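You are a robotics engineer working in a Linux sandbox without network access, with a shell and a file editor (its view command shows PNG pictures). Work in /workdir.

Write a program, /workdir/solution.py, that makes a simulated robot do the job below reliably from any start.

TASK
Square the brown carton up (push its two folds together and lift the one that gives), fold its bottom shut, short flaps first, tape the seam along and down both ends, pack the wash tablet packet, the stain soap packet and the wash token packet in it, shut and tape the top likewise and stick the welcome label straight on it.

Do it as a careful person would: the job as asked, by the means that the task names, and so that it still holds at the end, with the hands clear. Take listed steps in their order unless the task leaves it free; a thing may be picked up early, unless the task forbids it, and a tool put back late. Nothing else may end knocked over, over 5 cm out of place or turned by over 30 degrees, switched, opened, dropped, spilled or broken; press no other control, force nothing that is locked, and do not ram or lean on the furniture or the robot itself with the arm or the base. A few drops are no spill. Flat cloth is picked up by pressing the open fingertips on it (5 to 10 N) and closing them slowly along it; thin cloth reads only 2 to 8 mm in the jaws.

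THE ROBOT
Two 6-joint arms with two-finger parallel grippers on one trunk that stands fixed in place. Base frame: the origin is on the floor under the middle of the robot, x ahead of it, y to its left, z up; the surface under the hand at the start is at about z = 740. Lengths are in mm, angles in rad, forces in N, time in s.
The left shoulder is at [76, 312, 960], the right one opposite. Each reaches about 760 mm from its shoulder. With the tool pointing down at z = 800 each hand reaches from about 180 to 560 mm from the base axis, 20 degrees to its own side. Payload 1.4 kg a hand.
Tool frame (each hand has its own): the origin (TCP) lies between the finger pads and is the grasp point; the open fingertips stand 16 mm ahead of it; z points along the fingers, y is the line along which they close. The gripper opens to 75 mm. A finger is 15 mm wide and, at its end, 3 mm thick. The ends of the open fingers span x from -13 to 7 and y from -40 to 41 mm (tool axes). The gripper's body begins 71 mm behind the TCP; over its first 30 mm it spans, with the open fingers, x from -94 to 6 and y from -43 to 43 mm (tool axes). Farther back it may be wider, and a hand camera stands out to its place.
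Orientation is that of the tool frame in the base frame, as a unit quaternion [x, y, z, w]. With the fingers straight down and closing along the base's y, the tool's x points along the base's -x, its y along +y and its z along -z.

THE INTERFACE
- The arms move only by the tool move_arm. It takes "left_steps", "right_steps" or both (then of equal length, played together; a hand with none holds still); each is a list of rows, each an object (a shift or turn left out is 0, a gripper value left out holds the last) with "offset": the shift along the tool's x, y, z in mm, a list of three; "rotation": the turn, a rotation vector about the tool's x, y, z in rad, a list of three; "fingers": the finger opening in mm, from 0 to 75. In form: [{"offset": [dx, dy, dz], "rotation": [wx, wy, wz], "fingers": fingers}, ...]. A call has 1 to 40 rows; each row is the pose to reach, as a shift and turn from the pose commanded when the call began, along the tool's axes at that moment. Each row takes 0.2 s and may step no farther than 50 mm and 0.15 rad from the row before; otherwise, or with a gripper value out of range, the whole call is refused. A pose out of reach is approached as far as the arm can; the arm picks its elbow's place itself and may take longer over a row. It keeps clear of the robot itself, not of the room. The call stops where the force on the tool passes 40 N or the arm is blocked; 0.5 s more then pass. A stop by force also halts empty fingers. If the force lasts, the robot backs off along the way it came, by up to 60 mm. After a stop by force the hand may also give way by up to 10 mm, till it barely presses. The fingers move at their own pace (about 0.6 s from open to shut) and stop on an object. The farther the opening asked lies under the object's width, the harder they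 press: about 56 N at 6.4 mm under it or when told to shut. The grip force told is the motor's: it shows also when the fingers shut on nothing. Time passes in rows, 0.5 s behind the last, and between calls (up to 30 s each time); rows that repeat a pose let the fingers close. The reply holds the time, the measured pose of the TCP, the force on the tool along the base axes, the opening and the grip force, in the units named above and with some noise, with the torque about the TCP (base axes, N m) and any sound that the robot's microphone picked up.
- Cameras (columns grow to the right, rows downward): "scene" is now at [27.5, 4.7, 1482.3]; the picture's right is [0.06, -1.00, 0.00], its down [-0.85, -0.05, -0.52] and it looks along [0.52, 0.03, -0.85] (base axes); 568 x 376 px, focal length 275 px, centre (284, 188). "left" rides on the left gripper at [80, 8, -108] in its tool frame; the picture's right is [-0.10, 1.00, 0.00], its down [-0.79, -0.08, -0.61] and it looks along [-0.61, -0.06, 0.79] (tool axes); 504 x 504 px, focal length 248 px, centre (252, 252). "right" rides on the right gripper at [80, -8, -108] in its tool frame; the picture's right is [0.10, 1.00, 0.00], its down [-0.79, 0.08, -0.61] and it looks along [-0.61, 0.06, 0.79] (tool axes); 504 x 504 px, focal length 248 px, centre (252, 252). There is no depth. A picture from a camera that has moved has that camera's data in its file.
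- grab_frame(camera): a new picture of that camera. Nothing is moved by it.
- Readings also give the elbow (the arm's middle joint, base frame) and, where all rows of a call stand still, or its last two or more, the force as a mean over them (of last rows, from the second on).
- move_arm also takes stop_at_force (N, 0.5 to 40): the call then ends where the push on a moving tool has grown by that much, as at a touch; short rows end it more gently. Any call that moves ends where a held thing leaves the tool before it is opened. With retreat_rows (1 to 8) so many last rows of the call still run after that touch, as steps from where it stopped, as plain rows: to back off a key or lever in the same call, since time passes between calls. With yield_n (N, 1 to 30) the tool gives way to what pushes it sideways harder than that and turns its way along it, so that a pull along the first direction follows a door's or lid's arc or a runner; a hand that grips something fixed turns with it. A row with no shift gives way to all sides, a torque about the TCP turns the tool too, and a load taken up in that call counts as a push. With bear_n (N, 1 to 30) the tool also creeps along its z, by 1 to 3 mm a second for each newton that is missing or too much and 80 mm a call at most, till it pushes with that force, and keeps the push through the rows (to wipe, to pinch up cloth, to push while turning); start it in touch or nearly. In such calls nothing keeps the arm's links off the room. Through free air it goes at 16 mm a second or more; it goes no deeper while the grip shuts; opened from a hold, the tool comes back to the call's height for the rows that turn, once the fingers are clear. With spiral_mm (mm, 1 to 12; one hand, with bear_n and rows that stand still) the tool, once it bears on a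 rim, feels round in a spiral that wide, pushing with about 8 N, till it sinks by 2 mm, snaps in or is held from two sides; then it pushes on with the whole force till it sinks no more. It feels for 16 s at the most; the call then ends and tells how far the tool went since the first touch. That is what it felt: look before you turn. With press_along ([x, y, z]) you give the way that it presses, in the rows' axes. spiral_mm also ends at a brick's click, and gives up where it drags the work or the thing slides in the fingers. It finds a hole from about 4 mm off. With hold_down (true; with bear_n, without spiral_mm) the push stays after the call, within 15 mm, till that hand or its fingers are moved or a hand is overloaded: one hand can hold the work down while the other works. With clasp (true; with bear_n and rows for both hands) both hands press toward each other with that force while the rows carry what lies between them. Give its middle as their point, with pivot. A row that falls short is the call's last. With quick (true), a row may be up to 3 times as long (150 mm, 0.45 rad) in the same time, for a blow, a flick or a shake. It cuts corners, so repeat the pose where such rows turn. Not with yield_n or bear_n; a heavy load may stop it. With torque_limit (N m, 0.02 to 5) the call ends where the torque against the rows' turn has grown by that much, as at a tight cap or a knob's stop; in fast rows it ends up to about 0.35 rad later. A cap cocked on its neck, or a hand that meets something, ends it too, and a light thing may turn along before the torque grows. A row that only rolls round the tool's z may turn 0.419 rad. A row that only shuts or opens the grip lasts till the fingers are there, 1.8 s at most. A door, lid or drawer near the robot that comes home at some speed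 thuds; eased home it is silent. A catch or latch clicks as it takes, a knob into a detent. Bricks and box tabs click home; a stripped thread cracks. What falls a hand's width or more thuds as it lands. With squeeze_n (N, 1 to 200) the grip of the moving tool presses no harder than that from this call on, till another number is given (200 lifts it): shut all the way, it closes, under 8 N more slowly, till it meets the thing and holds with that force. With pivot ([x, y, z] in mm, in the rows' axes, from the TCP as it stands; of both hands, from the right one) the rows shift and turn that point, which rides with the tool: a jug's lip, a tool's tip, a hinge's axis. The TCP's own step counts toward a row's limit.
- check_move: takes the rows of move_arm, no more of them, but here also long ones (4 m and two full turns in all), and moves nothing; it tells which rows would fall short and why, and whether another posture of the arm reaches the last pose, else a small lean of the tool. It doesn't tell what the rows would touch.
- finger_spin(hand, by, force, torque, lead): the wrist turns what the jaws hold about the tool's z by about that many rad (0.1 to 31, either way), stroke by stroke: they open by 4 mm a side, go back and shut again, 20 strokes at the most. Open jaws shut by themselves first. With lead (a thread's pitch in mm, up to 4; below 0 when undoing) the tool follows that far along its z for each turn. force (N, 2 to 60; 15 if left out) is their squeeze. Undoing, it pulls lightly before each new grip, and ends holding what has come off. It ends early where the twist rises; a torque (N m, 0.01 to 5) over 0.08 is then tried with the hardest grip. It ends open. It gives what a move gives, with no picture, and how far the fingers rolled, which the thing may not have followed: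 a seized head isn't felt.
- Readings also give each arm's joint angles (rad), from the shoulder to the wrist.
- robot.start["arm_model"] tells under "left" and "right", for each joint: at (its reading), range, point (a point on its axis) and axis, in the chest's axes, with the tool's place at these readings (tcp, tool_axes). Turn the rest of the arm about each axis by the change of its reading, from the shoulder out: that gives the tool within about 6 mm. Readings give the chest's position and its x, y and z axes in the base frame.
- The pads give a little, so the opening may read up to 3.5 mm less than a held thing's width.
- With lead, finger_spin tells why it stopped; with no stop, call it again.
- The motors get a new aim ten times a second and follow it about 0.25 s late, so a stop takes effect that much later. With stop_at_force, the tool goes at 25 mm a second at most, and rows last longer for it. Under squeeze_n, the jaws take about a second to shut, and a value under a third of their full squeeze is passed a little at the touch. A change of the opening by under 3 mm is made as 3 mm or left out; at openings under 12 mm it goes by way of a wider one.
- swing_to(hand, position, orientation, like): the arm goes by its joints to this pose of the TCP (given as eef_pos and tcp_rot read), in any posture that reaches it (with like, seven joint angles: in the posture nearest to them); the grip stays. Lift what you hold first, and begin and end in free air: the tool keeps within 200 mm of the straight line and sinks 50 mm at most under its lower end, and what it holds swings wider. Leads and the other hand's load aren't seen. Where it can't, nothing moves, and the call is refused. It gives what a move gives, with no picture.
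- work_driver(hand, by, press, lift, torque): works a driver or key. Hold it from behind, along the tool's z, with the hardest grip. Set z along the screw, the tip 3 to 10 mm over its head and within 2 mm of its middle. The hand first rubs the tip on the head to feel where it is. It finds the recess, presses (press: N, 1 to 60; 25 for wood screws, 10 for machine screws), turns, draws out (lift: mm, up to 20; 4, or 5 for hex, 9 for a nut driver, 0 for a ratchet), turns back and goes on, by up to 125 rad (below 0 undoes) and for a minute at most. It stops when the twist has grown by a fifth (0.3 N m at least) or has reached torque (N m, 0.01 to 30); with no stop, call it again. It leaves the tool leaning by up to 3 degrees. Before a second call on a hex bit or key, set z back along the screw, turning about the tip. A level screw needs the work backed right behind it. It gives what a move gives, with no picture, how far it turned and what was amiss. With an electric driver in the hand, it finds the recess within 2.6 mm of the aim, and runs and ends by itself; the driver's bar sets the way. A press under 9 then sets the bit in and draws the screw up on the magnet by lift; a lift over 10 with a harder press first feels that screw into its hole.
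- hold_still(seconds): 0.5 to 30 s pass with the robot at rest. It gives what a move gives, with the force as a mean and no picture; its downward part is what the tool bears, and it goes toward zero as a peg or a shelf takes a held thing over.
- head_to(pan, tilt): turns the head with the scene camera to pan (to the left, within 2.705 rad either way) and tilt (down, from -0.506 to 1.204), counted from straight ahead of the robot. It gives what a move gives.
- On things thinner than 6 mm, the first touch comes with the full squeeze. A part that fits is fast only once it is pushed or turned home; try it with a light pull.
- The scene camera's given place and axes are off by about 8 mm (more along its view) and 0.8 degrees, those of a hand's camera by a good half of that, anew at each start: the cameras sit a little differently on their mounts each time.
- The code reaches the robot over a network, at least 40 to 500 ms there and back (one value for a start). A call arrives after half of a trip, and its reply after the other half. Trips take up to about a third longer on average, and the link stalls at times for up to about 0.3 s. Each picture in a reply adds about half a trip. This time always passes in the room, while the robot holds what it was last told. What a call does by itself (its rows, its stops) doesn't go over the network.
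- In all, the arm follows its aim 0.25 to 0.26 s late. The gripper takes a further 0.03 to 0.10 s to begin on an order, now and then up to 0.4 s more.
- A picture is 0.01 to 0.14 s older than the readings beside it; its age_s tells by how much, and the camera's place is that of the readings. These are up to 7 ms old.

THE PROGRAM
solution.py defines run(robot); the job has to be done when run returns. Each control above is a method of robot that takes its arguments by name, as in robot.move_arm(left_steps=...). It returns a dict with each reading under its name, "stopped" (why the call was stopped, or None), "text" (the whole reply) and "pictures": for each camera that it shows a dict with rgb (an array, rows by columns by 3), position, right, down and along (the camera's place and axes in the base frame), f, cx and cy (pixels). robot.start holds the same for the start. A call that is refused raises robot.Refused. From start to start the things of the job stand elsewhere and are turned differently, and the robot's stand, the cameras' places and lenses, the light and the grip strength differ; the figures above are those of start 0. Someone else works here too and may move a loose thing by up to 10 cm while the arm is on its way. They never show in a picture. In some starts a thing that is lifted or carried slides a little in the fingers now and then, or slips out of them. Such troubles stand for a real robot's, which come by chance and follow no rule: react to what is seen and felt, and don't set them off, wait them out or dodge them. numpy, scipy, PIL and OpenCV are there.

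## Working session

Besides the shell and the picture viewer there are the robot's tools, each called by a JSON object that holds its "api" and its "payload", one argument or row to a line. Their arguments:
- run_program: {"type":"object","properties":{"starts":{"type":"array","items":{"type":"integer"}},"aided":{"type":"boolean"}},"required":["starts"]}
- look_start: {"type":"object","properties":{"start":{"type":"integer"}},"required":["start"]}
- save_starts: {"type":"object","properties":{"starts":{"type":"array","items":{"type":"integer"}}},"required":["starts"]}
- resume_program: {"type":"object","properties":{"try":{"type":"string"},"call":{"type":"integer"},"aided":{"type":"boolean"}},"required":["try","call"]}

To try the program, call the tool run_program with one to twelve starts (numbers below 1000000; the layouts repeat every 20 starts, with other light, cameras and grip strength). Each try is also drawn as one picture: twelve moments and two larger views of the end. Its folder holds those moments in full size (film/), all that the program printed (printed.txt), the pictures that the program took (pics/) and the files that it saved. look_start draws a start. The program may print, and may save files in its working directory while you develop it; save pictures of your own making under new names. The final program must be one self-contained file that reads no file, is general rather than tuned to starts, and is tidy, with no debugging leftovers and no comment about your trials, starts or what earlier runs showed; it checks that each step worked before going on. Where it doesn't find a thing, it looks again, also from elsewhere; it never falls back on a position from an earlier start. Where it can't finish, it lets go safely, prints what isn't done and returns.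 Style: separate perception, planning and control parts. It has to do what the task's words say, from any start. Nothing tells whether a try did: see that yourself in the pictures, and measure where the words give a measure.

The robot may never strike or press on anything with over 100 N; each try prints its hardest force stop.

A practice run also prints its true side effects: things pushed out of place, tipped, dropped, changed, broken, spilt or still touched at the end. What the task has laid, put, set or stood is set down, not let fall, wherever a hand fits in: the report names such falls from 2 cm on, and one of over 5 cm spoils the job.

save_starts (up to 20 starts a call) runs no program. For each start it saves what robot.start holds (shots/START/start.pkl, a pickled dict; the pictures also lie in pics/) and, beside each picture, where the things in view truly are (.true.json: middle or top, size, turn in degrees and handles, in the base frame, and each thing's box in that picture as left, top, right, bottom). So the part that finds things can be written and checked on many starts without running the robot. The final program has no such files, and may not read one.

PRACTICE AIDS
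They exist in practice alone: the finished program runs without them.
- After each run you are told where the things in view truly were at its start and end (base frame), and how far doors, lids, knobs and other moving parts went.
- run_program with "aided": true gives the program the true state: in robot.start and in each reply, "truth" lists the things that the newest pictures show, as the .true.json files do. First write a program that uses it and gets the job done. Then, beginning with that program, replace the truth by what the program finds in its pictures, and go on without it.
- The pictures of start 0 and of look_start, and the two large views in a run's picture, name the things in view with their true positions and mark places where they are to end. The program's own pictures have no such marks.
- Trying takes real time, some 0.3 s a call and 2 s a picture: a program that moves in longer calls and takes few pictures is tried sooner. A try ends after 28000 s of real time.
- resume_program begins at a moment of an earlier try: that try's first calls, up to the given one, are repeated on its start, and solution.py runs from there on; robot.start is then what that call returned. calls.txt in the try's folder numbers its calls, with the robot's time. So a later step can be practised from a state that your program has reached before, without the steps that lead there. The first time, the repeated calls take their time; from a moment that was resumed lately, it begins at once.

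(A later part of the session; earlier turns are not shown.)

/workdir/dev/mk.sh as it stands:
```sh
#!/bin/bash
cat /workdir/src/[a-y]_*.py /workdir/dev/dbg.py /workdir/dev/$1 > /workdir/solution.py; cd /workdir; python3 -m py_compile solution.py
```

```bash
cd /workdir; wc -l src/*.py; ls runs | tail -15; cat dev/go.sh
```

```text
   147 src/a_geometry.py
   131 src/b_arm.py
   160 src/c_things.py
   186 src/d_outlines.py
    72 src/e_calibration.py
   226 src/f_finders.py
    85 src/g_checks.py
   250 src/h_planning.py
   321 src/i_moves.py
   131 src/j_stations.py
   191 src/m_control.py
    78 src/n_stroke.py
   132 src/p_eyes.py
   124 src/r_job.py
   358 src/s_carton.py
    61 src/t_packets.py
   100 src/u_tape.py
   103 src/v_label.py
    81 src/w_run.py
  2937 total
113_start65
113_start66
114_start5
115_start65
115_start67
115_start68
115_start69
115_start70
115_start71
115_start72
115_start73
115_start74
115_start75
115_start76
115_start77
#!/bin/bash
# go.sh [number of steps] [experiment file]: development build
cd /workdir/dev; (cat extra.py $2; echo "STOP[0]=${1:-None}") > x0.py; ./mk.sh x0.py
```

```bash
cd /workdir; cat src/p_eyes.py; cat src/r_job.py; cat src/w_run.py
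```

```text
class Eyes:
    """Takes the pictures that perception needs and keeps the scene up to date."""

    def __init__(self, control, carton):
        self.control, self.scene, self.carton = control, control.scene, carton
        self.views = []         # those of the latest glance
        self.grip_bias = np.eye(4)

    def survey(self):
        """Look at the table from many postures, calibrate the arms and cameras by that, and find all things."""
        control, scene = self.control, self.scene
        self.stand_back(rest_pose, OPEN)
        control.note(control.robot.head_to(pan=0, tilt=1.05))
        overview = control.view()
        hand_views, postures = {arm: [] for arm in control.arms}, {arm: [] for arm in control.arms}
        for arm in control.arms:
            for q in survey_postures(arm, scene):
                control.travel(arm, arm.pose(q))
                hand_views[arm].append(control.view(arm))
                postures[arm].append(arm.q)
            control.travel(arm, rest_pose(arm))
        for arm, views in {None: [overview], **hand_views}.items():
            control.excess[arm] = overexposure(views)
            for view in views:
                view.excess = control.excess[arm]
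        camera, errors, agreement = calibrate([overview], hand_views, postures)
        if agreement < 0.25:
            raise Trouble("the cameras' pictures do not agree with each other")
        overview.put(overview.pose @ camera)
        for arm in control.arms:
            vars(arm).update(vars(adjusted(arm, errors[arm])))
            for view, q in zip(hand_views[arm], postures[arm]):
                view.put(arm.pose(q) @ arm.camera)
        views = hand_views[control.left] + hand_views[control.right]
        scene.table = find_table(overview)
        marks = {thing: find([overview], thing, scene.table) for thing in [self.carton] + PACKETS}
        common, camera, _ = level_frame(overview, views, {thing: found[0] for thing, found in marks.items() if found})
        for arm in control.arms:
            arm.base = common @ arm.base
        for view in views:
            view.put(common @ view.pose)
        overview.put(common @ overview.pose @ camera)
        control.scene_camera, scene.table = overview.pose, find_table(overview)
        scene.unseen = scene.sides(scene.table[:, 1].min(), scene.table[:, 1].max())
        for thing in [LEAFLET, LABEL, GUN, self.carton] + PACKETS:
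            if not any(self.update(thing, [first] + [v for v in [overview] + views if v is not first]) for first in [overview] + views):
                raise Trouble("the %s is not to be found" % thing.name)

    def stand_back(self, where, opening=None):
        """Take both hands to their places; the higher one goes first, unless the other is in its way."""
        first, second = sorted(self.control.arms, key=lambda arm: -arm.tip()[2])
        for arm, excuses in ((first, [Trouble]), (second, []), (first, [])):
            if np.linalg.norm(place(where(arm)) - place(arm.pose())) > 40:
                with contextlib.suppress(*excuses):
                    self.control.travel(arm, where(arm), None if arm.holding else opening)

    def update(self, thing, views):
        """Fit one thing to the views. False if they do not show it."""
        scene = self.scene
        behind, last = scene.outlines([thing]), scene.poses.get(thing)
        found = find(views, thing, scene.table, behind, last)
        mark = found[2] if found else 1.5
        if thing in PACKETS and mark < 1.8:
            rolled = thing.rolled()
            better = find(views, rolled, scene.table, behind, None if last is None else shift(0, 0, rolled.level - thing.level) @ last)
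            if better and better[2] > mark + 0.15:
                found = better
                vars(thing).update(vars(rolled))
        if found:
            scene.poses[thing] = found[0]
            thing.reshape(found[1])
        return bool(found)

    def glance(self, thing, arms):
        """Look for a thing with the scene camera and with some hands, as they stand."""
        self.views = [self.control.view()] + [self.control.view(arm) for arm in arms]
        return self.update(thing, self.views)

    def view_held(self, arm, camera):
        """A view in which what a hand holds is not taken to hide itself."""
        thing, arm.holding = arm.holding, None
        view = self.control.view(camera)
        arm.holding = thing
        return view

    def note_grip(self, arm):
        """See by how much a hand's camera misplaces a thing that has just been gripped."""
        self.grip_bias = camera_error(self.view_held(arm, arm), arm.holding.outline(arm.pose() @ inv(arm.grip)))

    def gauge_grip(self, arm):
        """See how the thing in a hand sits between its pads now."""
        views = [self.view_held(arm, None), self.view_held(arm, arm)]
        views[1].put(views[1].pose @ self.grip_bias)
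        arm.grip = seen_grip(views, arm.holding, arm.pose(), arm.grip)

    def tell_stance(self, judge):
        """Find the carton, and let a judge (such as `half_shut`) tell its shape and which way up it is."""
        scene, carton = self.scene, self.carton
        self.stand_back(watch_pose)
        self.views = [self.control.view()] + [self.control.view(arm) for arm in self.control.arms]
        shape, scene.poses[carton] = judge(self.views, scene.table, scene.outlines([carton]), scene.poses[carton])
        vars(carton).update(vars(shape))

    def review(self):
        """Find anew the small things that are no longer where they were seen last. Returns them."""
        scene, view = self.scene, self.control.view()
        moved = [thing for thing in PACKETS + [GUN] if thing in scene.poses and gone(view, thing, scene.poses[thing], scene.outlines([thing]))]
        for thing in moved:
            self.locate(thing)
        return moved

    def confirm(self, thing, arms):
        """Look again at a thing that has just been handled."""
        if not self.glance(thing, arms):
            self.locate(thing)

    def locate(self, thing):
        """Get the arms out of the way and find a thing; look from other places if that fails."""
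        arms = [arm for arm in self.control.arms if not arm.holding]
        for where in (watch_pose, rest_pose) if thing is self.carton else (rest_pose, watch_pose):
            self.stand_back(where)
            if self.glance(thing, arms if where is watch_pose else []):
                return self.scene.poses[thing]
        for arm in arms:
            for q in survey_postures(arm, self.scene, 3):
                self.control.travel(arm, arm.pose(q))
                if self.glance(thing, [arm]):
                    return self.scene.poses[thing]
            self.control.travel(arm, rest_pose(arm))
        raise Trouble("the %s is not to be found" % thing.name)


# ======================================================================================================================
# The job
# ======================================================================================================================


class Worker:
    """What all steps share: the scene, the arms, the eyes, and ways of getting hands to a thing."""

    def __init__(self, robot):
        self.scene, self.carton = Scene(), Carton()
        self.control = Control(robot, self.scene)
        self.eyes = Eyes(self.control, self.carton)
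        self.left, self.right = self.arms = self.control.arms
        self.stations = None
        self.taken_from = {}        # for each thing, the poses from which it has been picked up

    def around(self, *things):
        """The blocks to keep off while working on some things."""
        return self.scene.blocks(things + ("table",))

    def span(self):
        """How far the two hands' fingertips are from each other."""
        return np.linalg.norm(self.left.tip() - self.right.tip())

    def ways(self, moves, work, *things):
        return {move.arm: move.path(work, self.around(*things)) for move in moves}

    def mark(self, moves, work, *things):
        return min(move.best(work, self.around(*things), None, HOPELESS)[0] for move in moves)

    def low_route(self, thing, goal):
        """The way of a small thing to a goal: just over the table or, if packets are in the way, just over them."""
        scene, start = self.scene, self.scene.poses[thing]
        low = (thing, self.carton) if self.carton.flat() else (thing,)
        way = shift(0, 0, 14) @ slide_route(thing, start, goal, self.around(*low), scene.table, 20)
        if clearance(carry_balls(way[1:-1], thing.balls()), self.around(*low)).min() < 5:
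            way = shift(0, 0, 48) @ slide_route(thing, start, goal, self.around(*low, *PACKETS), scene.table, 20)
        return np.r_[start[None], way, goal[None]]

    def go_to_start(self, paths, opening):
        """Bring hands to where their paths begin; a hand that is in the way goes to rest first."""
        control = self.control
        for arm, path in paths.items():
            needed = arm.balls(arm.joints(path if arm.other not in paths else path[:1])).reshape(-1, 4)
            if ball_gap(needed, arm.other.balls()) < 40:
                control.travel(arm.other, rest_pose(arm.other))
            control.travel(arm, path[0], opening[arm] if isinstance(opening, dict) else opening)

    def take(self, arm, thing, pose):
        """Close a hand on a packet or the gun at a tool pose."""
        control = self.control
        control.follow({arm: pose}, 10)
        control.settle({arm: pose})
        control.grip([arm], 0, squeeze_n=thing.squeeze)
        if not -7 < arm.width - thing.width < 5:
            control.grip([arm], OPEN)
            control.lift([arm], 60)
            self.eyes.locate(thing)
            raise Trouble("the %s was missed" % thing.name)
        self.taken_from.setdefault(thing, []).append(self.scene.poses.pop(thing))
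        meant, reached = inv(self.taken_from[thing][-1]) @ np.array([pose, arm.pose()])
        arm.holding, arm.grip = thing, moved_to(meant, [reached[0, 3], meant[1, 3], reached[2, 3]])     # the jaws centre it

    def set_down(self, arm, goal, opening):
        """Lower what a hand holds from just above a pose until it stands, and let go."""
        control, thing, pose = self.control, arm.holding, goal @ arm.grip
        control.settle({arm: shift(0, 0, 12) @ pose}, 3)
        control.follow({arm: shift(0, 0, -12) @ control.aim(arm)}, 5)
        if arm.emptied():
            raise Trouble("the %s has slipped out of the hand" % thing.name)
        arm.holding, self.scene.poses[thing] = None, goal
        control.follow({arm: arm.pressing(pose, -EZ)}, 5)
        control.grip([arm], opening)

    def put_back(self, arm):
        """Lay what a hand holds down where it was picked up."""
        control, thing = self.control, arm.holding
        spot = self.taken_from[thing][-1]
        control.travel(arm, shift(0, 0, 70) @ spot @ arm.grip, step=25)
        control.follow({arm: shift(0, 0, 12) @ spot @ arm.grip}, 10)
        self.set_down(arm, spot, thing.opening)
        control.lift([arm], 70)
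        self.eyes.confirm(thing, [arm])

    def carrying_mark(self, arm, thing, spot):
        """How easy it is for a hand to take a packet or the gun to a spot."""
        if gap_between(spot, self.scene.poses[thing])[0] == 0:
            return 1.0
        return self.mark([carrying_move(arm, thing, self.low_route(thing, spot))], HERE, thing)

    def carry_low(self, arm, thing, spot):
        """Take a packet or the gun to a spot, hardly lifting it."""
        def plan(pose):
            return self.ways([carrying_move(arm, thing, self.low_route(thing, spot))], HERE, thing)

        path = self.approach(thing, plan, thing.opening)[arm]
        self.take(arm, thing, path[1])
        self.control.follow({arm: np.r_[path[2:-2], [shift(0, 0, 14) @ spot @ arm.grip]]}, 15)
        self.set_down(arm, spot, thing.opening)
        self.control.lift([arm], 60)

    def approach(self, thing, plan, opening=0.0):
        """Go to the start of the paths that plan(pose of the thing) gives, and see that the thing is still there."""
        for _ in range(4):
            pose = self.scene.poses[thing]
            paths = plan(pose)
            self.go_to_start(paths, opening)
            if not self.eyes.glance(thing, paths):
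                self.eyes.locate(thing)
            elif np.less(gap_between(pose, self.scene.poses[thing]), (10, 0.09)).all():
                return {arm: self.scene.poses[thing] @ inv(pose) @ path for arm, path in paths.items()}
        raise Trouble("the %s does not stay where it is seen" % thing.name)


def part(paths, which):
    return {arm: path[which] for arm, path in paths.items()}


def dragging(arm, path, load):
    """Commands that press the fingertips down along a path and overcome the friction of what they drag."""
    ahead = unit(np.gradient(place(path @ TIP), axis=0) + 1e-6)
    return np.r_[arm.pressing(path[:1], -load * EZ), arm.pressing(path, load * (0.5 * ahead - EZ))]


class Job(PacketWork, TapeWork, LabelWork):
    """The steps in their order. Each checks its result and can be begun again after trouble."""

    def steps(self):
        packing = [("pack the " + packet.name, functools.partial(self.pack, packet)) for packet in PACKETS]
        return [("find the things", self.eyes.survey), ("make room", self.make_room),
                ("square the carton up", self.square_up), ("stand the carton up", self.stand_up),
                ("fold the bottom shut", self.fold_shut), ("tape the bottom", self.tape_seam),
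                ("turn the carton over", self.turn_over), *packing,
                ("fold the top shut", self.fold_shut), ("tape the top", self.tape_seam),
                ("put the tape gun back", self.return_gun), ("stick the label on", self.stick_label)]

    def make_room(self):
        self.stations = Stations(self.scene, self.arms, self.carton)
        self.clear_packets()

    def attempt(self, name, step):
        """Do a step, beginning it again after trouble. Returns whether it is done."""
        self.scene.body_room = BODY_ROOM
        for again in range(5):
            try:
                if again:
                    self.recover()
                if self.stations and set(self.eyes.review()) & set(PACKETS):
                    self.clear_packets()
                step()
                return True
            except Exception as trouble:
                print("Trouble (%s): %s." % (name, trouble))
                self.scene.body_room += 8 * ("robot's body" in str(trouble))
        return False

    def let_go(self):
        """Get the hands off the work and put down what they hold, but for the peeled label. Returns what they have lost."""
        control, lost = self.control, []
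        for arm in self.arms:
            if arm.emptied():
                lost.append(arm.holding)
                arm.holding = None
            if clearance(arm.balls(), self.scene.blocks()) < 15:
                control.ease_off(arm, None if arm.holding else {arm: max(arm.width, 20)})
        for arm in self.arms:
            if arm.holding not in (None, PEELED):
                with contextlib.suppress(Trouble):
                    control.travel(arm.other, rest_pose(arm.other))
                self.put_back(arm)
        return lost

    def recover(self):
        """Free the hands and look for the things again."""
        for thing in self.let_go():
            try:
                self.eyes.locate(thing)
            except Trouble:
                if thing is GUN:        # a packet may have fallen into the carton
                    raise
        if self.stations:
            with contextlib.suppress(Trouble):      # a step that may have tipped the carton looks for it in all stances
                pose = self.eyes.locate(self.carton)
                if self.carton.shape[[2, 4]].min() > 45 * DEG and not seam_taped(self.eyes.views, pose @ self.carton.middle()):
                    for arm in self.arms:
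                        self.gauge_long_flap(arm)

    def withdraw(self):
        """Leave the hands empty and clear of everything."""
        for action in (self.let_go, functools.partial(self.eyes.stand_back, rest_pose, OPEN)):
            try:
                action()
            except Exception as trouble:
                print("Trouble (clear the hands): %s." % trouble)


def run(robot):
    job = Job(robot)
    steps = job.steps()
    while steps and job.attempt(*steps[0]):
        del steps[0]
    job.withdraw()
    print("Not done: %s." % ", ".join(name for name, _ in steps) if steps else "Done.")
```

```bash
cd /workdir; cat src/t_packets.py; cat src/v_label.py; cat src/f_finders.py
```

```text
class PacketWork(CartonWork):
    """Moving the packets out of the way, and into the carton."""

    def clear_packets(self):
        for packet in sorted(set(PACKETS) & set(self.scene.poses), key=lambda packet: self.scene.poses[packet][0, 3]):
            self.park(packet)

    def park(self, packet):
        """See to it that a packet lies where the left hand can take it from above, and off the stations."""
        for _ in range(5):
            spot = parking_spot(self.left, packet, self.scene, self.stations, functools.partial(self.carrying_mark, self.left, packet))
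            if spot is None:
                self.drag_packet(packet)
            elif gap_between(spot, self.scene.poses[packet])[0] > 0:
                self.carry_low(self.left, packet, spot)
            else:
                return
            self.eyes.confirm(packet, [self.left])
        raise Trouble("the %s cannot be got out of the way" % packet.name)

    def pack(self, packet):
        """Put a packet in the carton, unless it has got there already, and see it there."""
        arm, carton = self.left, self.carton
        if packet in self.scene.poses:
            self.crosswise()
            self.lower_in(packet)
        else:
            self.control.travel(arm, self.ways([packing_move(arm, packet)], facing_right(self.scene.poses[carton]) @ carton.middle(), carton)[arm][0], 0)
        self.eyes.confirm(carton, [arm])
        if not any(shows_inside(view, packet, self.scene.poses[carton] @ carton.middle()) for view in self.eyes.views):
            self.eyes.locate(packet)
            raise Trouble("the %s is not in the carton" % packet.name)

    def lower_in(self, packet):
        arm, control, carton = self.left, self.control, self.carton
        if self.mark([picking_move(arm, packet)], self.scene.poses[packet], packet) < -0.8:
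            self.park(packet)
        path = self.approach(packet, lambda pose: self.ways([picking_move(arm, packet)], pose, packet), packet.opening)[arm]
        self.take(arm, packet, path[1])
        control.follow({arm: path[0]}, 12)
        path = self.approach(carton, lambda pose: self.ways([packing_move(arm, packet)], facing_right(pose) @ carton.middle(), carton), None)[arm]
        control.settle({arm: path[0]}, 2.5)
        control.follow({arm: path[1:-1]}, 12)
        self.set_down(arm, path[-1] @ inv(arm.grip), packet.width + 9)
        del self.scene.poses[packet]
        if packet is TABLETS:
            push = self.ways([stowing_move(arm)], facing_right(self.scene.poses[carton]) @ carton.middle(), carton)[arm]
            control.follow({arm: push[0]}, 8)
            control.grip([arm], 0)
            control.follow({arm: push[1:]}, 6)
        control.follow({arm: path[-2::-1]}, 12)

    def drag_packet(self, packet):
        arm, control = self.left, self.control
        path = self.approach(packet, lambda pose: self.ways([dragging_move(arm, packet, dragging_route(arm, packet, self.scene))], HERE, packet))[arm]
        control.follow({arm: path[1]}, 10)
        control.follow({arm: dragging(arm, path[1:-1], 4)}, 10)
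        control.lift([arm])
        self.scene.poses[packet] = shift(place(path[-2]) - place(path[1])) @ self.scene.poses[packet]


class LabelWork(CartonWork):
    """Putting the label on the shut carton."""
    roll = None             # of the right hand about its fingers, from the feeder to the carton
    amend = np.eye(4)       # of the pinch, after the fingers have missed the label or caught its feeder
    label_place = None      # on the carton, once the label has been laid there

    def stick_label(self):
        if self.label_place is None or self.label_on_feeder():
            if not self.right.holding:
                self.place_for_label()
                self.peel_label(self.roll)
            self.lay_label(self.roll)
        self.smooth_label()

    def place_for_label(self):
        """Slide the carton to where a hand that has peeled the label off can lay it on."""
        carton, poses = self.carton, self.scene.poses
        spot, self.roll = labelling_spot(self.arms, carton, self.scene)
        for _ in range(5):
            goal = nearest_like(spot, poses[carton])
            if np.less(gap_between(poses[carton], goal), (20, 0.1)).all():
                break
            self.slide(goal, 9)
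        if label_spot(self.arms, poses[carton] @ carton.middle(), self.roll, self.around(carton))[0] <= HOPELESS:
            raise Trouble("the carton is not where the label can be laid on it")

    def label_spot(self, pose, roll):
        return label_spot(self.arms, pose @ self.carton.middle(), roll, self.around(self.carton))[1]

    def peel_label(self, roll):
        """Pinch the label's end, led by the hand's own camera, and draw it off the feeder."""
        control, arm = self.control, self.right
        path = self.approach(LABEL, lambda pose: self.ways([peeling_move(arm, roll)], pose, LABEL), LABEL_OPENING)[arm]
        label = self.scene.poses[LABEL]
        path = self.amend @ inv(label) @ path
        for pose in path[:2]:
            control.follow({arm: label @ pose}, 8)
            seen = sighted(control.view(arm), FEEDER, label)
            label = label if seen is None else seen
            control.settle({arm: label @ pose}, 1.2)
        lifting = label @ blend(path[1], path[2], np.linspace(0.2, 1, 5)) @ inv(label @ path[1])
        control.play({arm: lifting @ control.aim(arm)}, {arm: (LABEL_OPENING, 6)}, squeeze_n=200)
        control.follow({arm: label @ path[2]}, 5, fingers={arm: 6})
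        control.grip([arm], 0)
        if arm.width > 1.5:
            control.grip([arm], LABEL_OPENING)
            self.amend = shift(0, -3, 3) @ self.amend
            raise Trouble("the fingers have caught the feeder")
        control.follow({arm: label @ path[3:]}, 8)
        arm.holding, arm.grip = PEELED, label_pinch(BITE - LABEL.size[1] / 2, 0, -DROOP, roll)
        if self.label_on_feeder():
            arm.holding, self.amend = None, shift(0, 4, 0) @ self.amend
            raise Trouble("the label has stayed on its feeder")

    def label_on_feeder(self):
        self.eyes.stand_back(rest_pose)
        points = carry(self.scene.poses[LABEL], [(x, y, 0) for x in np.linspace(-30, 30, 7) for y in np.linspace(-20, 50, 8)])
        return colour_share([self.control.view()], points, ["white"]) > 0.5

    def lay_label(self, roll):
        """Lay the label on the carton, and pin it there with the left hand while the right one lets go."""
        carton, control, (left, right) = self.carton, self.control, self.arms
        path = self.approach(carton, lambda pose: self.ways([laying_move(right, roll)], self.label_spot(pose, roll), carton), None)[right]
        spot = self.label_spot(self.scene.poses[carton], roll)
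        pin = pinning_move(left).path(spot, self.around(carton), letting_go(right, path))
        control.settle({right: path[0]})
        right.holding, self.label_place = None, inv(self.scene.poses[carton]) @ spot
        control.follow({right: control.corrected(right, path[1])}, 6)
        control.follow({right: path[2:6]}, 5)
        control.travel(left, pin[0], 0)
        control.follow({left: dabs(left, pin[1:-1], 7)[:-1]}, 14)
        control.follow({right: shift(0, 0, 5) @ path[5]}, 3, fingers={right: (0, 12)})
        control.follow({right: path[6]}, 5)
        control.lift([left], 45)

    def find_label(self):
        """The label's pose on the carton."""
        carton, scene = self.carton, self.scene
        self.eyes.locate(carton)
        spot = scene.poses[carton] @ self.label_place
        found = find(self.eyes.views, PEELED, scene.table, scene.outlines([carton]), spot)
        if found is None or gap_between(found[0], spot)[0] > 60:
            raise Trouble("the label is not on the carton")
        return found[0]

    def smooth_label(self):
        """Press the whole label down, from its middle outward, and see that it lies straight."""
        arm, control = self.left, self.control
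        spots = [(x, y, 0) for x in (0, -26, 26) for y in np.linspace(49, -49, 7)]
        path = dabbing_move(arm, spots).path(self.find_label(), self.around(self.carton), arm.other.balls())
        control.travel(arm, path[0], 0)
        control.follow({arm: np.r_[dabs(arm, path[1:-1], 7), path[-1:]]}, 14)
        askew = wrap(yaw_of(self.find_label()) - yaw_of(self.scene.poses[self.carton]), np.pi / 2)
        if abs(askew) > 8 * DEG:
            print("The label lies %.0f degrees askew." % abs(askew / DEG))


def dabs(arm, poses, force):
    """Commands that press the fingertips down at one pose after the other."""
    above, pressed = shift(0, 0, 12) @ poses, arm.pressing(poses, -force * EZ)
    return np.stack([above, above, pressed, pressed, pressed, above], 1).reshape(-1, 4, 4)


# ======================================================================================================================
# Perception: finding the things
# ======================================================================================================================

COLOURS = {     # least and greatest brightness, redness, yellowness and, where it matters, glow
    "table": ((1.8, 0.42, -0.2, 0), (2.9, 1.2, 0.14, 2.68)), "red": ((2.0, 0.42, -0.25, 2.72), (3.3, 2.5, 0.22, 4)),
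    "card": ((2.2, -0.02, 0.15), (3.25, 0.25, 0.44)), "tape": ((2.2, 0.2, 0.47), (3.15, 0.75, 1.1)),
    "white": ((3.05, -0.14, -0.14), (4, 0.09, 0.11)), "blue": ((1.8, -1.3, -1.4), (3.2, -0.28, -0.42)),
    "green": ((1.8, -1.5, 0.2), (3.2, -0.42, 1.1)), "yellow": ((2.3, -0.12, 0.5), (3.4, 0.17, 1.8)),
    "blue in the carton": ((1.6, -1.3, -1.4), (3.2, 0, -0.25)), "green in the carton": ((1.6, -1.5, 0.1), (3.2, -0.3, 1.4)),
    "yellow in the carton": ((1.9, -0.1, 0.85), (3.3, 0.5, 2.2))}


def coloured(view, colours):
    return np.any([cv2.inRange(view.tones[..., :len(COLOURS[c][0])], *COLOURS[c]) for c in colours], 0) & ~view.hidden


def overexposure(views):
    """By how much a camera is brighter than a middling one, judged by the dark red table in its views."""
    tones = np.concatenate([tone_and_glow(view.rgb).reshape(-1, 4) for view in views])
    table = tones[(tones[:, 0] > 1.7) & (tones[:, 1] > 0.35) & (np.abs(tones[:, 2]) < 0.25)]
    return float(np.median(table[:, [0, 3]].mean(1))) - 2.41 if len(table) > 4000 else 0.0


def patches(mask, bridge=1):
    """The pixels of each connected patch of a mask, largest first; gaps of some pixels are bridged."""
    labels, _ = ndimage.label(cv2.dilate(np.uint8(mask), np.ones((bridge, bridge))))
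    labels *= mask
    sizes = np.bincount(labels.ravel())[1:]
    return [np.argwhere(labels == k + 1)[:, ::-1] for k in np.argsort(-sizes)[:12] if sizes[k] >= 12]


def filled(view, pixels, mask=None):
    """Mask of the convex hull of some pixels, drawn into a given mask or a new one."""
    mask = np.zeros(view.size[::-1], np.uint8) if mask is None else mask
    return cv2.fillConvexPoly(mask, cv2.convexHull(np.int32(8 * np.clip(pixels, -3000, 3000))), 1, shift=3)


def silhouette(view, blocks):
    mask = np.zeros(view.size[::-1], np.uint8)
    for block in blocks:
        if (carry(inv(view.pose), block.corners())[:, 2] > 0).all():
            filled(view, view.project(block.corners()), mask)
    return mask > 0


def open_to_view(view, blocks):
    return ~view.hidden & ~silhouette(view, list(blocks) + ROBOT_BLOCKS[:1])


def find_table(view):
    """Corners of the part of the table top that the view shows."""
    found = patches(ndimage.binary_opening(coloured(view, ["table"]), iterations=2), 3)
    if not found or len(found[0]) < 4000:
        raise Trouble("the table is not in sight")
    pixels = np.concatenate([patch for patch in found if len(patch) > 1000])        # the things may cut it in two
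    return cv2.convexHull(np.float32(view.on_level(pixels, TABLE)[:, :2]))[:, 0]


def inside(table, points):
    """How far points lie within the table's rim."""
    rim = ConvexHull(table).equations
    return -(np.asarray(points)[..., :2] @ rim[:, :2].T + rim[:, 2]).max(-1)


def overlaid(view, thing, patch, known, yaw, level):
    """Share of overlap and pose of a thing that is shifted, at one yaw, until its silhouette covers a patch best."""
    def middle(mask):
        moments = cv2.moments(np.uint8(mask))
        return np.array([moments["m10"], moments["m01"]]) / max(moments["m00"], 1)

    def drawn():
        return silhouette(view, thing.outline(pose)) & known

    centre = middle(patch)
    spot = view.on_level(centre, level)
    pose = flat_pose(*spot[:2], thing.level, yaw)
    for _ in range(2):
        mask = drawn()
        pose = shift(spot - view.on_level(middle(mask) if mask.any() else centre, level)) @ pose
    x, y, w, h = cv2.boundingRect(np.uint8(patch))
    reach, window = 2 + max(w, h) // 6, np.s_[max(0, y - h // 2):y + h + h // 2, max(0, x - w // 2):x + w + w // 2]
    shifts = np.moveaxis(np.mgrid[-reach:reach + 1, -reach:reach + 1][::-1], 0, -1)
    common = cv2.matchTemplate(np.pad(np.float32(patch[window]), reach), np.float32(drawn()[window]), cv2.TM_CCORR)
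    best = np.unravel_index(np.argmax(common - 0.5 * np.sum(shifts ** 2, -1)), common.shape)
    pose = shift(view.on_level(centre + shifts[best], level) - spot) @ pose
    mask = drawn()
    return (mask & patch).sum() / (mask | patch).sum(), pose


def rough_poses(view, thing, table, behind=()):
    """Poses at which a thing's silhouette covers a patch of its colours, each with the share of overlap; best first."""
    corners = np.concatenate([b.corners() for b in thing.parts])
    top = thing.level + corners[:, 2].max()
    space = np.array([(x, y, z) for x, y in table for z in (TABLE, top)])
    mask = coloured(view, thing.colours)
    if np.all(carry(inv(view.pose), space)[:, 2] > 0):
        mask &= filled(view, view.project(space)) > 0
    known = open_to_view(view, behind)
    scale = view.f / (view.pose[2, 3] - top + 100)
    if isinstance(thing, Packet):
        near = ndimage.distance_transform_edt(~mask) < 8 * scale + 1
        for pixels in patches(coloured(view, ["white"])):
            if len(pixels) < 5000 * scale ** 2 and near[pixels[:, 1], pixels[:, 0]].mean() > 0.1:
                mask[pixels[:, 1], pixels[:, 0]] = True
    found = []
    for pixels in patches(mask & known, 2 + int(scale * (20 if thing is GUN else 6 if isinstance(thing, Packet) else 0)))[:4]:
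        patch = filled(view, pixels) > 0
        if len(thing.parts) > 1:
            patch[:] = False
            patch[pixels[:, 1], pixels[:, 0]] = True
        patch &= known
        tried = [overlaid(view, thing, patch, known, yaw, (thing.level + top) / 2) for yaw in np.arange(0, thing.period - 1e-3, 7.5 * DEG)]
        scores = np.array([score for score, _ in tried])
        found += [tried[k] for k in np.flatnonzero((scores >= np.roll(scores, 1)) & (scores > np.roll(scores, -1)))]
    return sorted([f for f in found if inside(table, place(f[1])) > -30], key=lambda f: -f[0])


def slid(pose, x):
    """A pose shifted over the table by x[0], x[1] and turned about the vertical through it by x[2]."""
    return moved_to(turn(EZ, x[2]) @ pose, place(pose) + [x[0], x[1], 0])


def refine(views, thing, pose, behind=()):
    """Fit a thing's outline to the views, from a pose nearby. Returns a mark up to 2, the pose and the change of shape."""
    cameras = [view.pose for view in views]
    x, _, share = fit_outline(views, lambda x: (thing.outline(slid(pose, x), x[3:]), cameras), np.r_[8, 8, 0.12, thing.doubt],
                              None, behind, tries=150)
    right, seen = 0, 1
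    for view in views:
        blocks = thing.outline(slid(pose, x), x[3:])
        drawn = silhouette(view, blocks) & open_to_view(view, [*behind, *blocks[:thing.red_parts]])
        right, seen = right + np.sum(drawn & ~coloured(view, ["table"])), seen + drawn.sum()
    return share + right / seen, slid(pose, x), x[3:]


def sighted(view, thing, pose):
    """A thing's pose as a hand's camera sees it from close by, or None. Its height is left free to take up the hand's own error."""
    def moved(x):
        return shift(0, 0, x[3]) @ slid(pose, x)

    x, _, share = fit_outline([view], lambda x: (thing.outline(moved(x)), [view.pose]), [8, 8, 0.1, 6], tries=200)
    return moved(x) if share > 0.8 else None


def camera_error(view, blocks):
    """The correction of a hand camera's pose that lays the outline of some blocks close by on the picture."""
    x, _, share = fit_outline([view], lambda x: (blocks, [view.pose @ twist(x)]), [6, 6, 6, 0.015, 0.015, 0.015], tries=200)
    return twist(x * (share > 0.6))


def seen_grip(views, thing, hand, grip):
    """The grip on a thing that may have slid or turned between the pads, from the scene camera's view and the hand's own."""
    def fit(tilt):
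        def slipped(x):
            return grip @ shift(x[:3]) @ turn(EY, tilt + x[3])

        def model(x):
            return thing.outline(hand @ inv(slipped(x))), [shift(x[4:]) @ views[0].pose, views[1].pose]

        x, _, share = fit_outline(views, model, [7, 1, 2, 0.1, 3, 3, 3], tries=150)
        return share - abs(tilt) / 8, slipped(x)

    mark, seen = max(map(fit, np.array([0, -6, 6, -14, 14, -23, 23, -32, 32]) * DEG), key=lambda found: found[0])
    return seen if mark > 0.58 else grip


def find(views, thing, table, behind=(), last=None):
    """Pose, change of shape and mark of a thing, which is sought by its colours and where it was last; None if not seen."""
    guesses = []
    if last is not None:
        spots = carry(last, thing.balls()[:, :3])
        views = sorted(views, key=lambda view: -view.shows(spots, behind).mean().round(1))
        guesses.append(last)
    rough = rough_poses(views[0], thing, table, behind)
    for overlap, pose in rough[:4]:
        if last is not None:
            pose = pose @ turn(EZ, wrap(yaw_of(pose) - yaw_of(last), thing.period) - yaw_of(pose) + yaw_of(last))
        elif isinstance(thing, Carton) and thing.flat():
            pose = bottom_first(views[0], pose)
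        elif thing is LABEL and pose[0, 1] < 0:
            pose = pose @ turn(EZ, np.pi)
        if overlap > max(0.3, rough[0][0] - 0.12) and not any(np.less(gap_between(pose, g), (12, 0.15)).all() for g in guesses):
            guesses.append(pose)
    fits = [refine(views, thing, pose, behind) for pose in guesses]
    if thing is GUN:        # its round roll fits at any yaw, so a new pose has to show the handle
        fits = [fit for fit, pose in zip(fits, guesses)
                if pose is last or colour_share(views, carry(fit[1], GUN.handle_top), ["red"], behind) > 0.5]
    mark, pose, change = max(fits, key=lambda fit: fit[0] + 0.1 * (last is not None and fit is fits[0]), default=(0, 0, 0))
    return (pose, change, mark) if mark > 1.35 else None


def bottom_first(view, flat):
    """The flat carton's pose with x toward the fold that gives: its top layer is slit a short wall's width from the other."""
    def slit_darkness(pose):
        points = carry(pose, [((SHORT - LONG) / 2 + dx, y, 9) for dx in range(-14, 15, 2) for y in (-110, -90, -70, 70, 90, 110)])
        tones = tone(view.sample(view.rgb, view.project(points)))[:, 0].reshape(-1, 6)
        return (np.median(tones, 0) - tones.min(0)) @ view.shows(points, ROBOT_BLOCKS).reshape(-1, 6).all(0)
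    return max((flat, flat @ turn(EZ, np.pi)), key=slit_darkness)


def level_frame(scene_view, hand_views, poses):
    """Settle heights and slopes, which rays alone leave open, by the things that lie on the table.

    Returns a correction of all poses, a further one of the scene camera, and the things' poses.
    """
    things, middle = list(poses), shift(450, 0, TABLE)

    def unpack(x):
        common = middle @ twist(np.r_[0, 0, x[:3], 0]) @ inv(middle)
        return common, twist(x[3:9]), {t: slid(poses[t], d) for t, d in zip(things, x[9:].reshape(-1, 3))}

    def model(x, count):
        common, camera, placed = unpack(x)
        cameras = [common @ v.pose for v in hand_views] + [common @ scene_view.pose @ camera]
        return [b for t in things for b in t.outline(placed[t])], cameras[:count]

    def together(y):
        return np.r_[y[:3], np.zeros(6), np.tile([y[3], y[4], 0], len(things))]

    rough, _, _ = fit_outline(hand_views, lambda y: model(together(y), len(hand_views)), [8, 0.015, 0.015, 5, 5], rounds=2, tries=100)
    spread = np.r_[8, 0.015, 0.015, 5, 5, 8, 0.01, 0.01, 0.01, np.tile([8, 8, 0.1], len(things))]
    x, _, _ = fit_outline(hand_views + [scene_view], lambda x: model(x, None), spread, together(rough), rounds=4, tries=30)
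    return unpack(x)
```

```bash
cd /workdir/dev; cat mk.sh; cat extra.py; cat l.sh; cat ov.sh; cat d.sh
```

```text
#!/bin/bash
cat /workdir/src/[a-y]_*.py /workdir/dev/dbg.py /workdir/dev/$1 > /workdir/solution.py; cd /workdir; python3 -m py_compile solution.py

def peek(job,arm,target,frm,dist=250):
    """look at a point of the carton (lane frame) from about a direction"""
    lane=facing_ahead(job.scene.poses[job.carton])@job.carton.middle()@LANE; t=carry(lane,target); d=lane[:3,:3]@unit(frm)
    q=np.random.default_rng(1).uniform(JOINT_LOW+.15,JOINT_HIGH-.15,(150000,6)); q[:,0]=np.random.default_rng(2).uniform(-1,1.5,len(q)); q=q[joint_margin(q)>.12]
    E=arm.pose(q)@view_axis(arm); s=t-place(E); r=np.linalg.norm(s,axis=1); s=unit(s)
    c=np.arccos(np.clip(-s@d,-1,1))+np.abs(r-dist)/400+3*np.maximum(0,np.arccos((s*E[:,:3,2]).sum(1))-.3)
    o=np.argsort(c)[:600]; o=o[clearance(arm.balls(q[o]),job.scene.blocks(),arm.other.hiding())>35]
    log('peek',c[o[0]],r[o[0]],-s[o[0]]@lane[:3,:3])
    job.control.travel(arm,arm.pose(q[o[0]])); job.control.view(arm)
def ends(job):
    job.eyes.stand_back(rest_pose); job.control.view()
    for t,f in(([110,0,-20],[.5,-.8,.5]),([-110,0,-20],[-.5,-.8,.4])):
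        try: peek(job,job.left,t,f)
        except Trouble as e: log('peek',e)
def ends2(job):
    job.eyes.stand_back(rest_pose); job.control.view()
    for a,t,f in((job.right,[-110,0,-40],[-.6,.8,.5]),(job.right,[-110,0,-40],[-.8,.2,.8]),(job.left,[110,0,-40],[.6,-.7,.4])):
        try: peek(job,a,t,f,220)
        except Trouble as e: log('peek',e)
#!/bin/bash
# l.sh [regex] [run glob]: log of the latest run
R=$(ls -d /workdir/runs/${2:-*} | tail -1); grep -E "${1:-.}" $R/log.txt | grep -v -E '^\s+[~^]+$' | cut -c1-${W:-190}; cp $R/film.png /tmp/f.png
#!/bin/bash
# ov.sh run starts...: short overview
R=$1; shift
for s in "$@"; do echo "--- $s"; W=110 ./l.sh "RAISE|HALT .*reach|HALT .*block|FAIL|GRIP|LOST|STEP shift_shut|STEP slide |STEP lift_fold|STEP drag|STEP true_up|==== STEP (turn|stick|tape)" ${R}_start$s | sed 's/STEP //; s/GRIP \[[^]]*\]/G/; s/==== /=/; s/ #[0-9]*//' | paste -s | tr -s ' \t' ' ' | cut -c1-${C:-900}; done
#!/bin/bash
# d.sh "steps" starts...: dry runs on two cores
S="$1"; shift; printf '%s\n' "$@" | OMP_NUM_THREADS=1 OPENBLAS_NUM_THREADS=1 xargs -P2 -I{} sh -c "python3 /workdir/dev/p4.py '$S' {} 2>&1 | tail -${N:-8} | paste -s | tr -s ' \t' ' ' | cut -c1-${W:-330}" | sort -k2 -n
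```

```bash
cd /workdir; grep -n "glance(" src/*.py; cd dev; W=200 ./l.sh "." 115_start73 | grep -n -A12 -B12 "smooth_label" | head -90
```

```text
src/p_eyes.py:74:    def glance(self, thing, arms):
src/p_eyes.py:114:        if not self.glance(thing, arms):
src/p_eyes.py:122:            if self.glance(thing, arms if where is watch_pose else []):
src/p_eyes.py:127:                if self.glance(thing, [arm]):
src/r_job.py:108:            if not self.eyes.glance(thing, paths):
src/u_tape.py:55:        self.eyes.glance(carton, [arm])
1250-      box [ 393   79 -169] z792 tilt0 up0 W87 BT=90 FT=90 LT=93 RT=95
1251-SEE #755 carton 1.79 [399  77  11] [88 85 92 89 95] err [ 5.9 -2.   0.2] z792 W87 BT=90 FT=90 LT=93 RT=95
1252-   #756 t1236 r [383 110 950] lag [ 0 -1  2] F [2 4 0] w 0.2 m0.50
1253-   #757 t1236 r [383 109 948] lag [0 0 3] F [ 0 -1  0] w 0.2 m0.50
1254-   #758 t1238 r [384 106 920] lag [ 0 -1  4] F [1 2 2] w 0.2 m0.53
1255-   #759 t1242 r [352 102 858] lag [2 1 7] F [-2 -1  2] w 0.2 m0.61
1256-      box [ 393   79 -170] z792 tilt0 up0 W87 BT=90 FT=90 LT=93 RT=95
1257-   #760 t1245 l [426 118 891] lag [-1  2  0] F [-5  0  0] w 0.0 m0.33
1258-   #761 t1251 l [381 114 845] lag [ 4 -7 21] F [-1  1  7] w 0.0 m0.57
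1259-   #762 t1253 r [351 101 856] lag [1 0 1] F [1 0 0] w 11.9 m0.61
1260-   #763 t1255 r [319  95 861] lag [ 2  0 -2] F [1 0 0] w 11.9 m0.64
1261-   #764 t1257 l [381 114 887] lag [ 0  0 -3] F [0 0 0] w 0.0 m0.42
1262:STEP smooth_label
1263-   #765 t1261 l [ 298  300 1015] lag [ 2  0 -1] F [2 1 1] w 0.0 m0.20
1264-   #766 t1265 r [ 303 -303 1013] lag [ 2 -1  0] F [ 2  1 -2] w 11.9 m0.19
1265-SEE #769 carton 1.87 [399  77  11] [88 82 92 88 95] err [ 5.5 -2.   0.3] z792 W87 BT=90 FT=90 LT=93 RT=95
1266-   #770 t1270 l [436 120 891] lag [-1  0  1] F [0 1 0] w 0.0 m0.28
1267-      box [ 393   79 -170] z792 tilt0 up0 W87 BT=90 FT=90 RT=95
1268-   #771 t1279 l [387 117 843] lag [ 40  41 -47] F [0 0 0] w 0.0 m0.49
1269-   HALT stopped in row 38 (left hand): the force on the tool passed its limit at 40 N (the readings are from after the stop); the commanded pose is now the measured one gap 90
1270-RAISE a move ended early: stopped in row 38 (left hand): the force on the tool passed its limit at 40 N (the readings are from after the stop); the commanded pose is now the measured one follow:1818 <
1271-PRINT Trouble (stick the label on): a move ended early: stopped in row 38 (left hand): the force on the tool passed its limit at 40 N (the readings are from after the stop); the commanded pose is now 
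1272-STEP recover
1273-   #772 t1280 l [385 117 844] lag [-2  0  0] F [0 0 3] w 19.8 m0.49
1274-   #773 t1281 l [385 117 884] lag [-2  0 -4] F [ 0  0 -1] w 20.0 m0.35
1275-   #774 t1285 l [ 298  301 1017] lag [2 2 0] F [2 0 0] w 20.0 m0.20
1276-SEE #777 carton 1.89 [399  77  10] [88 82 92 88 95] err [ 6.1 -1.8  0.1] z792 W87 BT=90 FT=90 RT=95
1277-   #779 t1290 l [ 377  423 1111] lag [-3 -1 -1] F [1 2 2] w 20.0 m0.49
1278-   #780 t1292 r [ 384 -428 1104] lag [-1 -1 -2] F [0 0 0] w 11.9 m0.49
1279-      box [ 393   79 -170] z792 tilt0 up0 W87 BT=90
1280:STEP smooth_label
1281-   #782 t1295 l [ 297  300 1018] lag [0 0 1] F [1 2 1] w 20.0 m0.19
1282-      box [ 393   79 -170] z792 tilt0 up0 W87 BT=90 FT=90 RT=95
1283-   #783 t1297 r [ 304 -303 1013] lag [ 3 -1 -1] F [1 1 2] w 11.9 m0.20
1284-SEE #786 carton 1.70 [400  77  10] [88 61 92 66 95] err [ 6.5 -2.1  0. ] z792 W87 BT=90 FT=90 RT=95
1285-   #787 t1302 l [437 120 890] lag [-1  1 -1] F [-2  1 -1] w 0.0 m0.51
1286-   #793 t1350 l [346  77 887] lag [-1  1 -3] F [-1  2 -1] w 0.0 m0.60
1287-   #794 t1353 l [ 298  300 1015] lag [ 1  1 -1] F [-1 -1  1] w 0.0 m0.20
1288-SEE #797 carton 1.75 [399  77  11] [88 61 92 66 95] err [ 6.2 -1.7  0.2] z792 W87 BT=90 FT=90 RT=95
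1289-CK 14-stick 798
1290-   cpu 13
1291-   #799 t1358 l [ 378  423 1110] lag [-2  0 -2] F [1 1 2] w 75.0 m0.49
1292-   #800 t1361 r [ 385 -427 1105] lag [ 0  0 -1] F [-3  0 -3] w 74.6 m0.48
```

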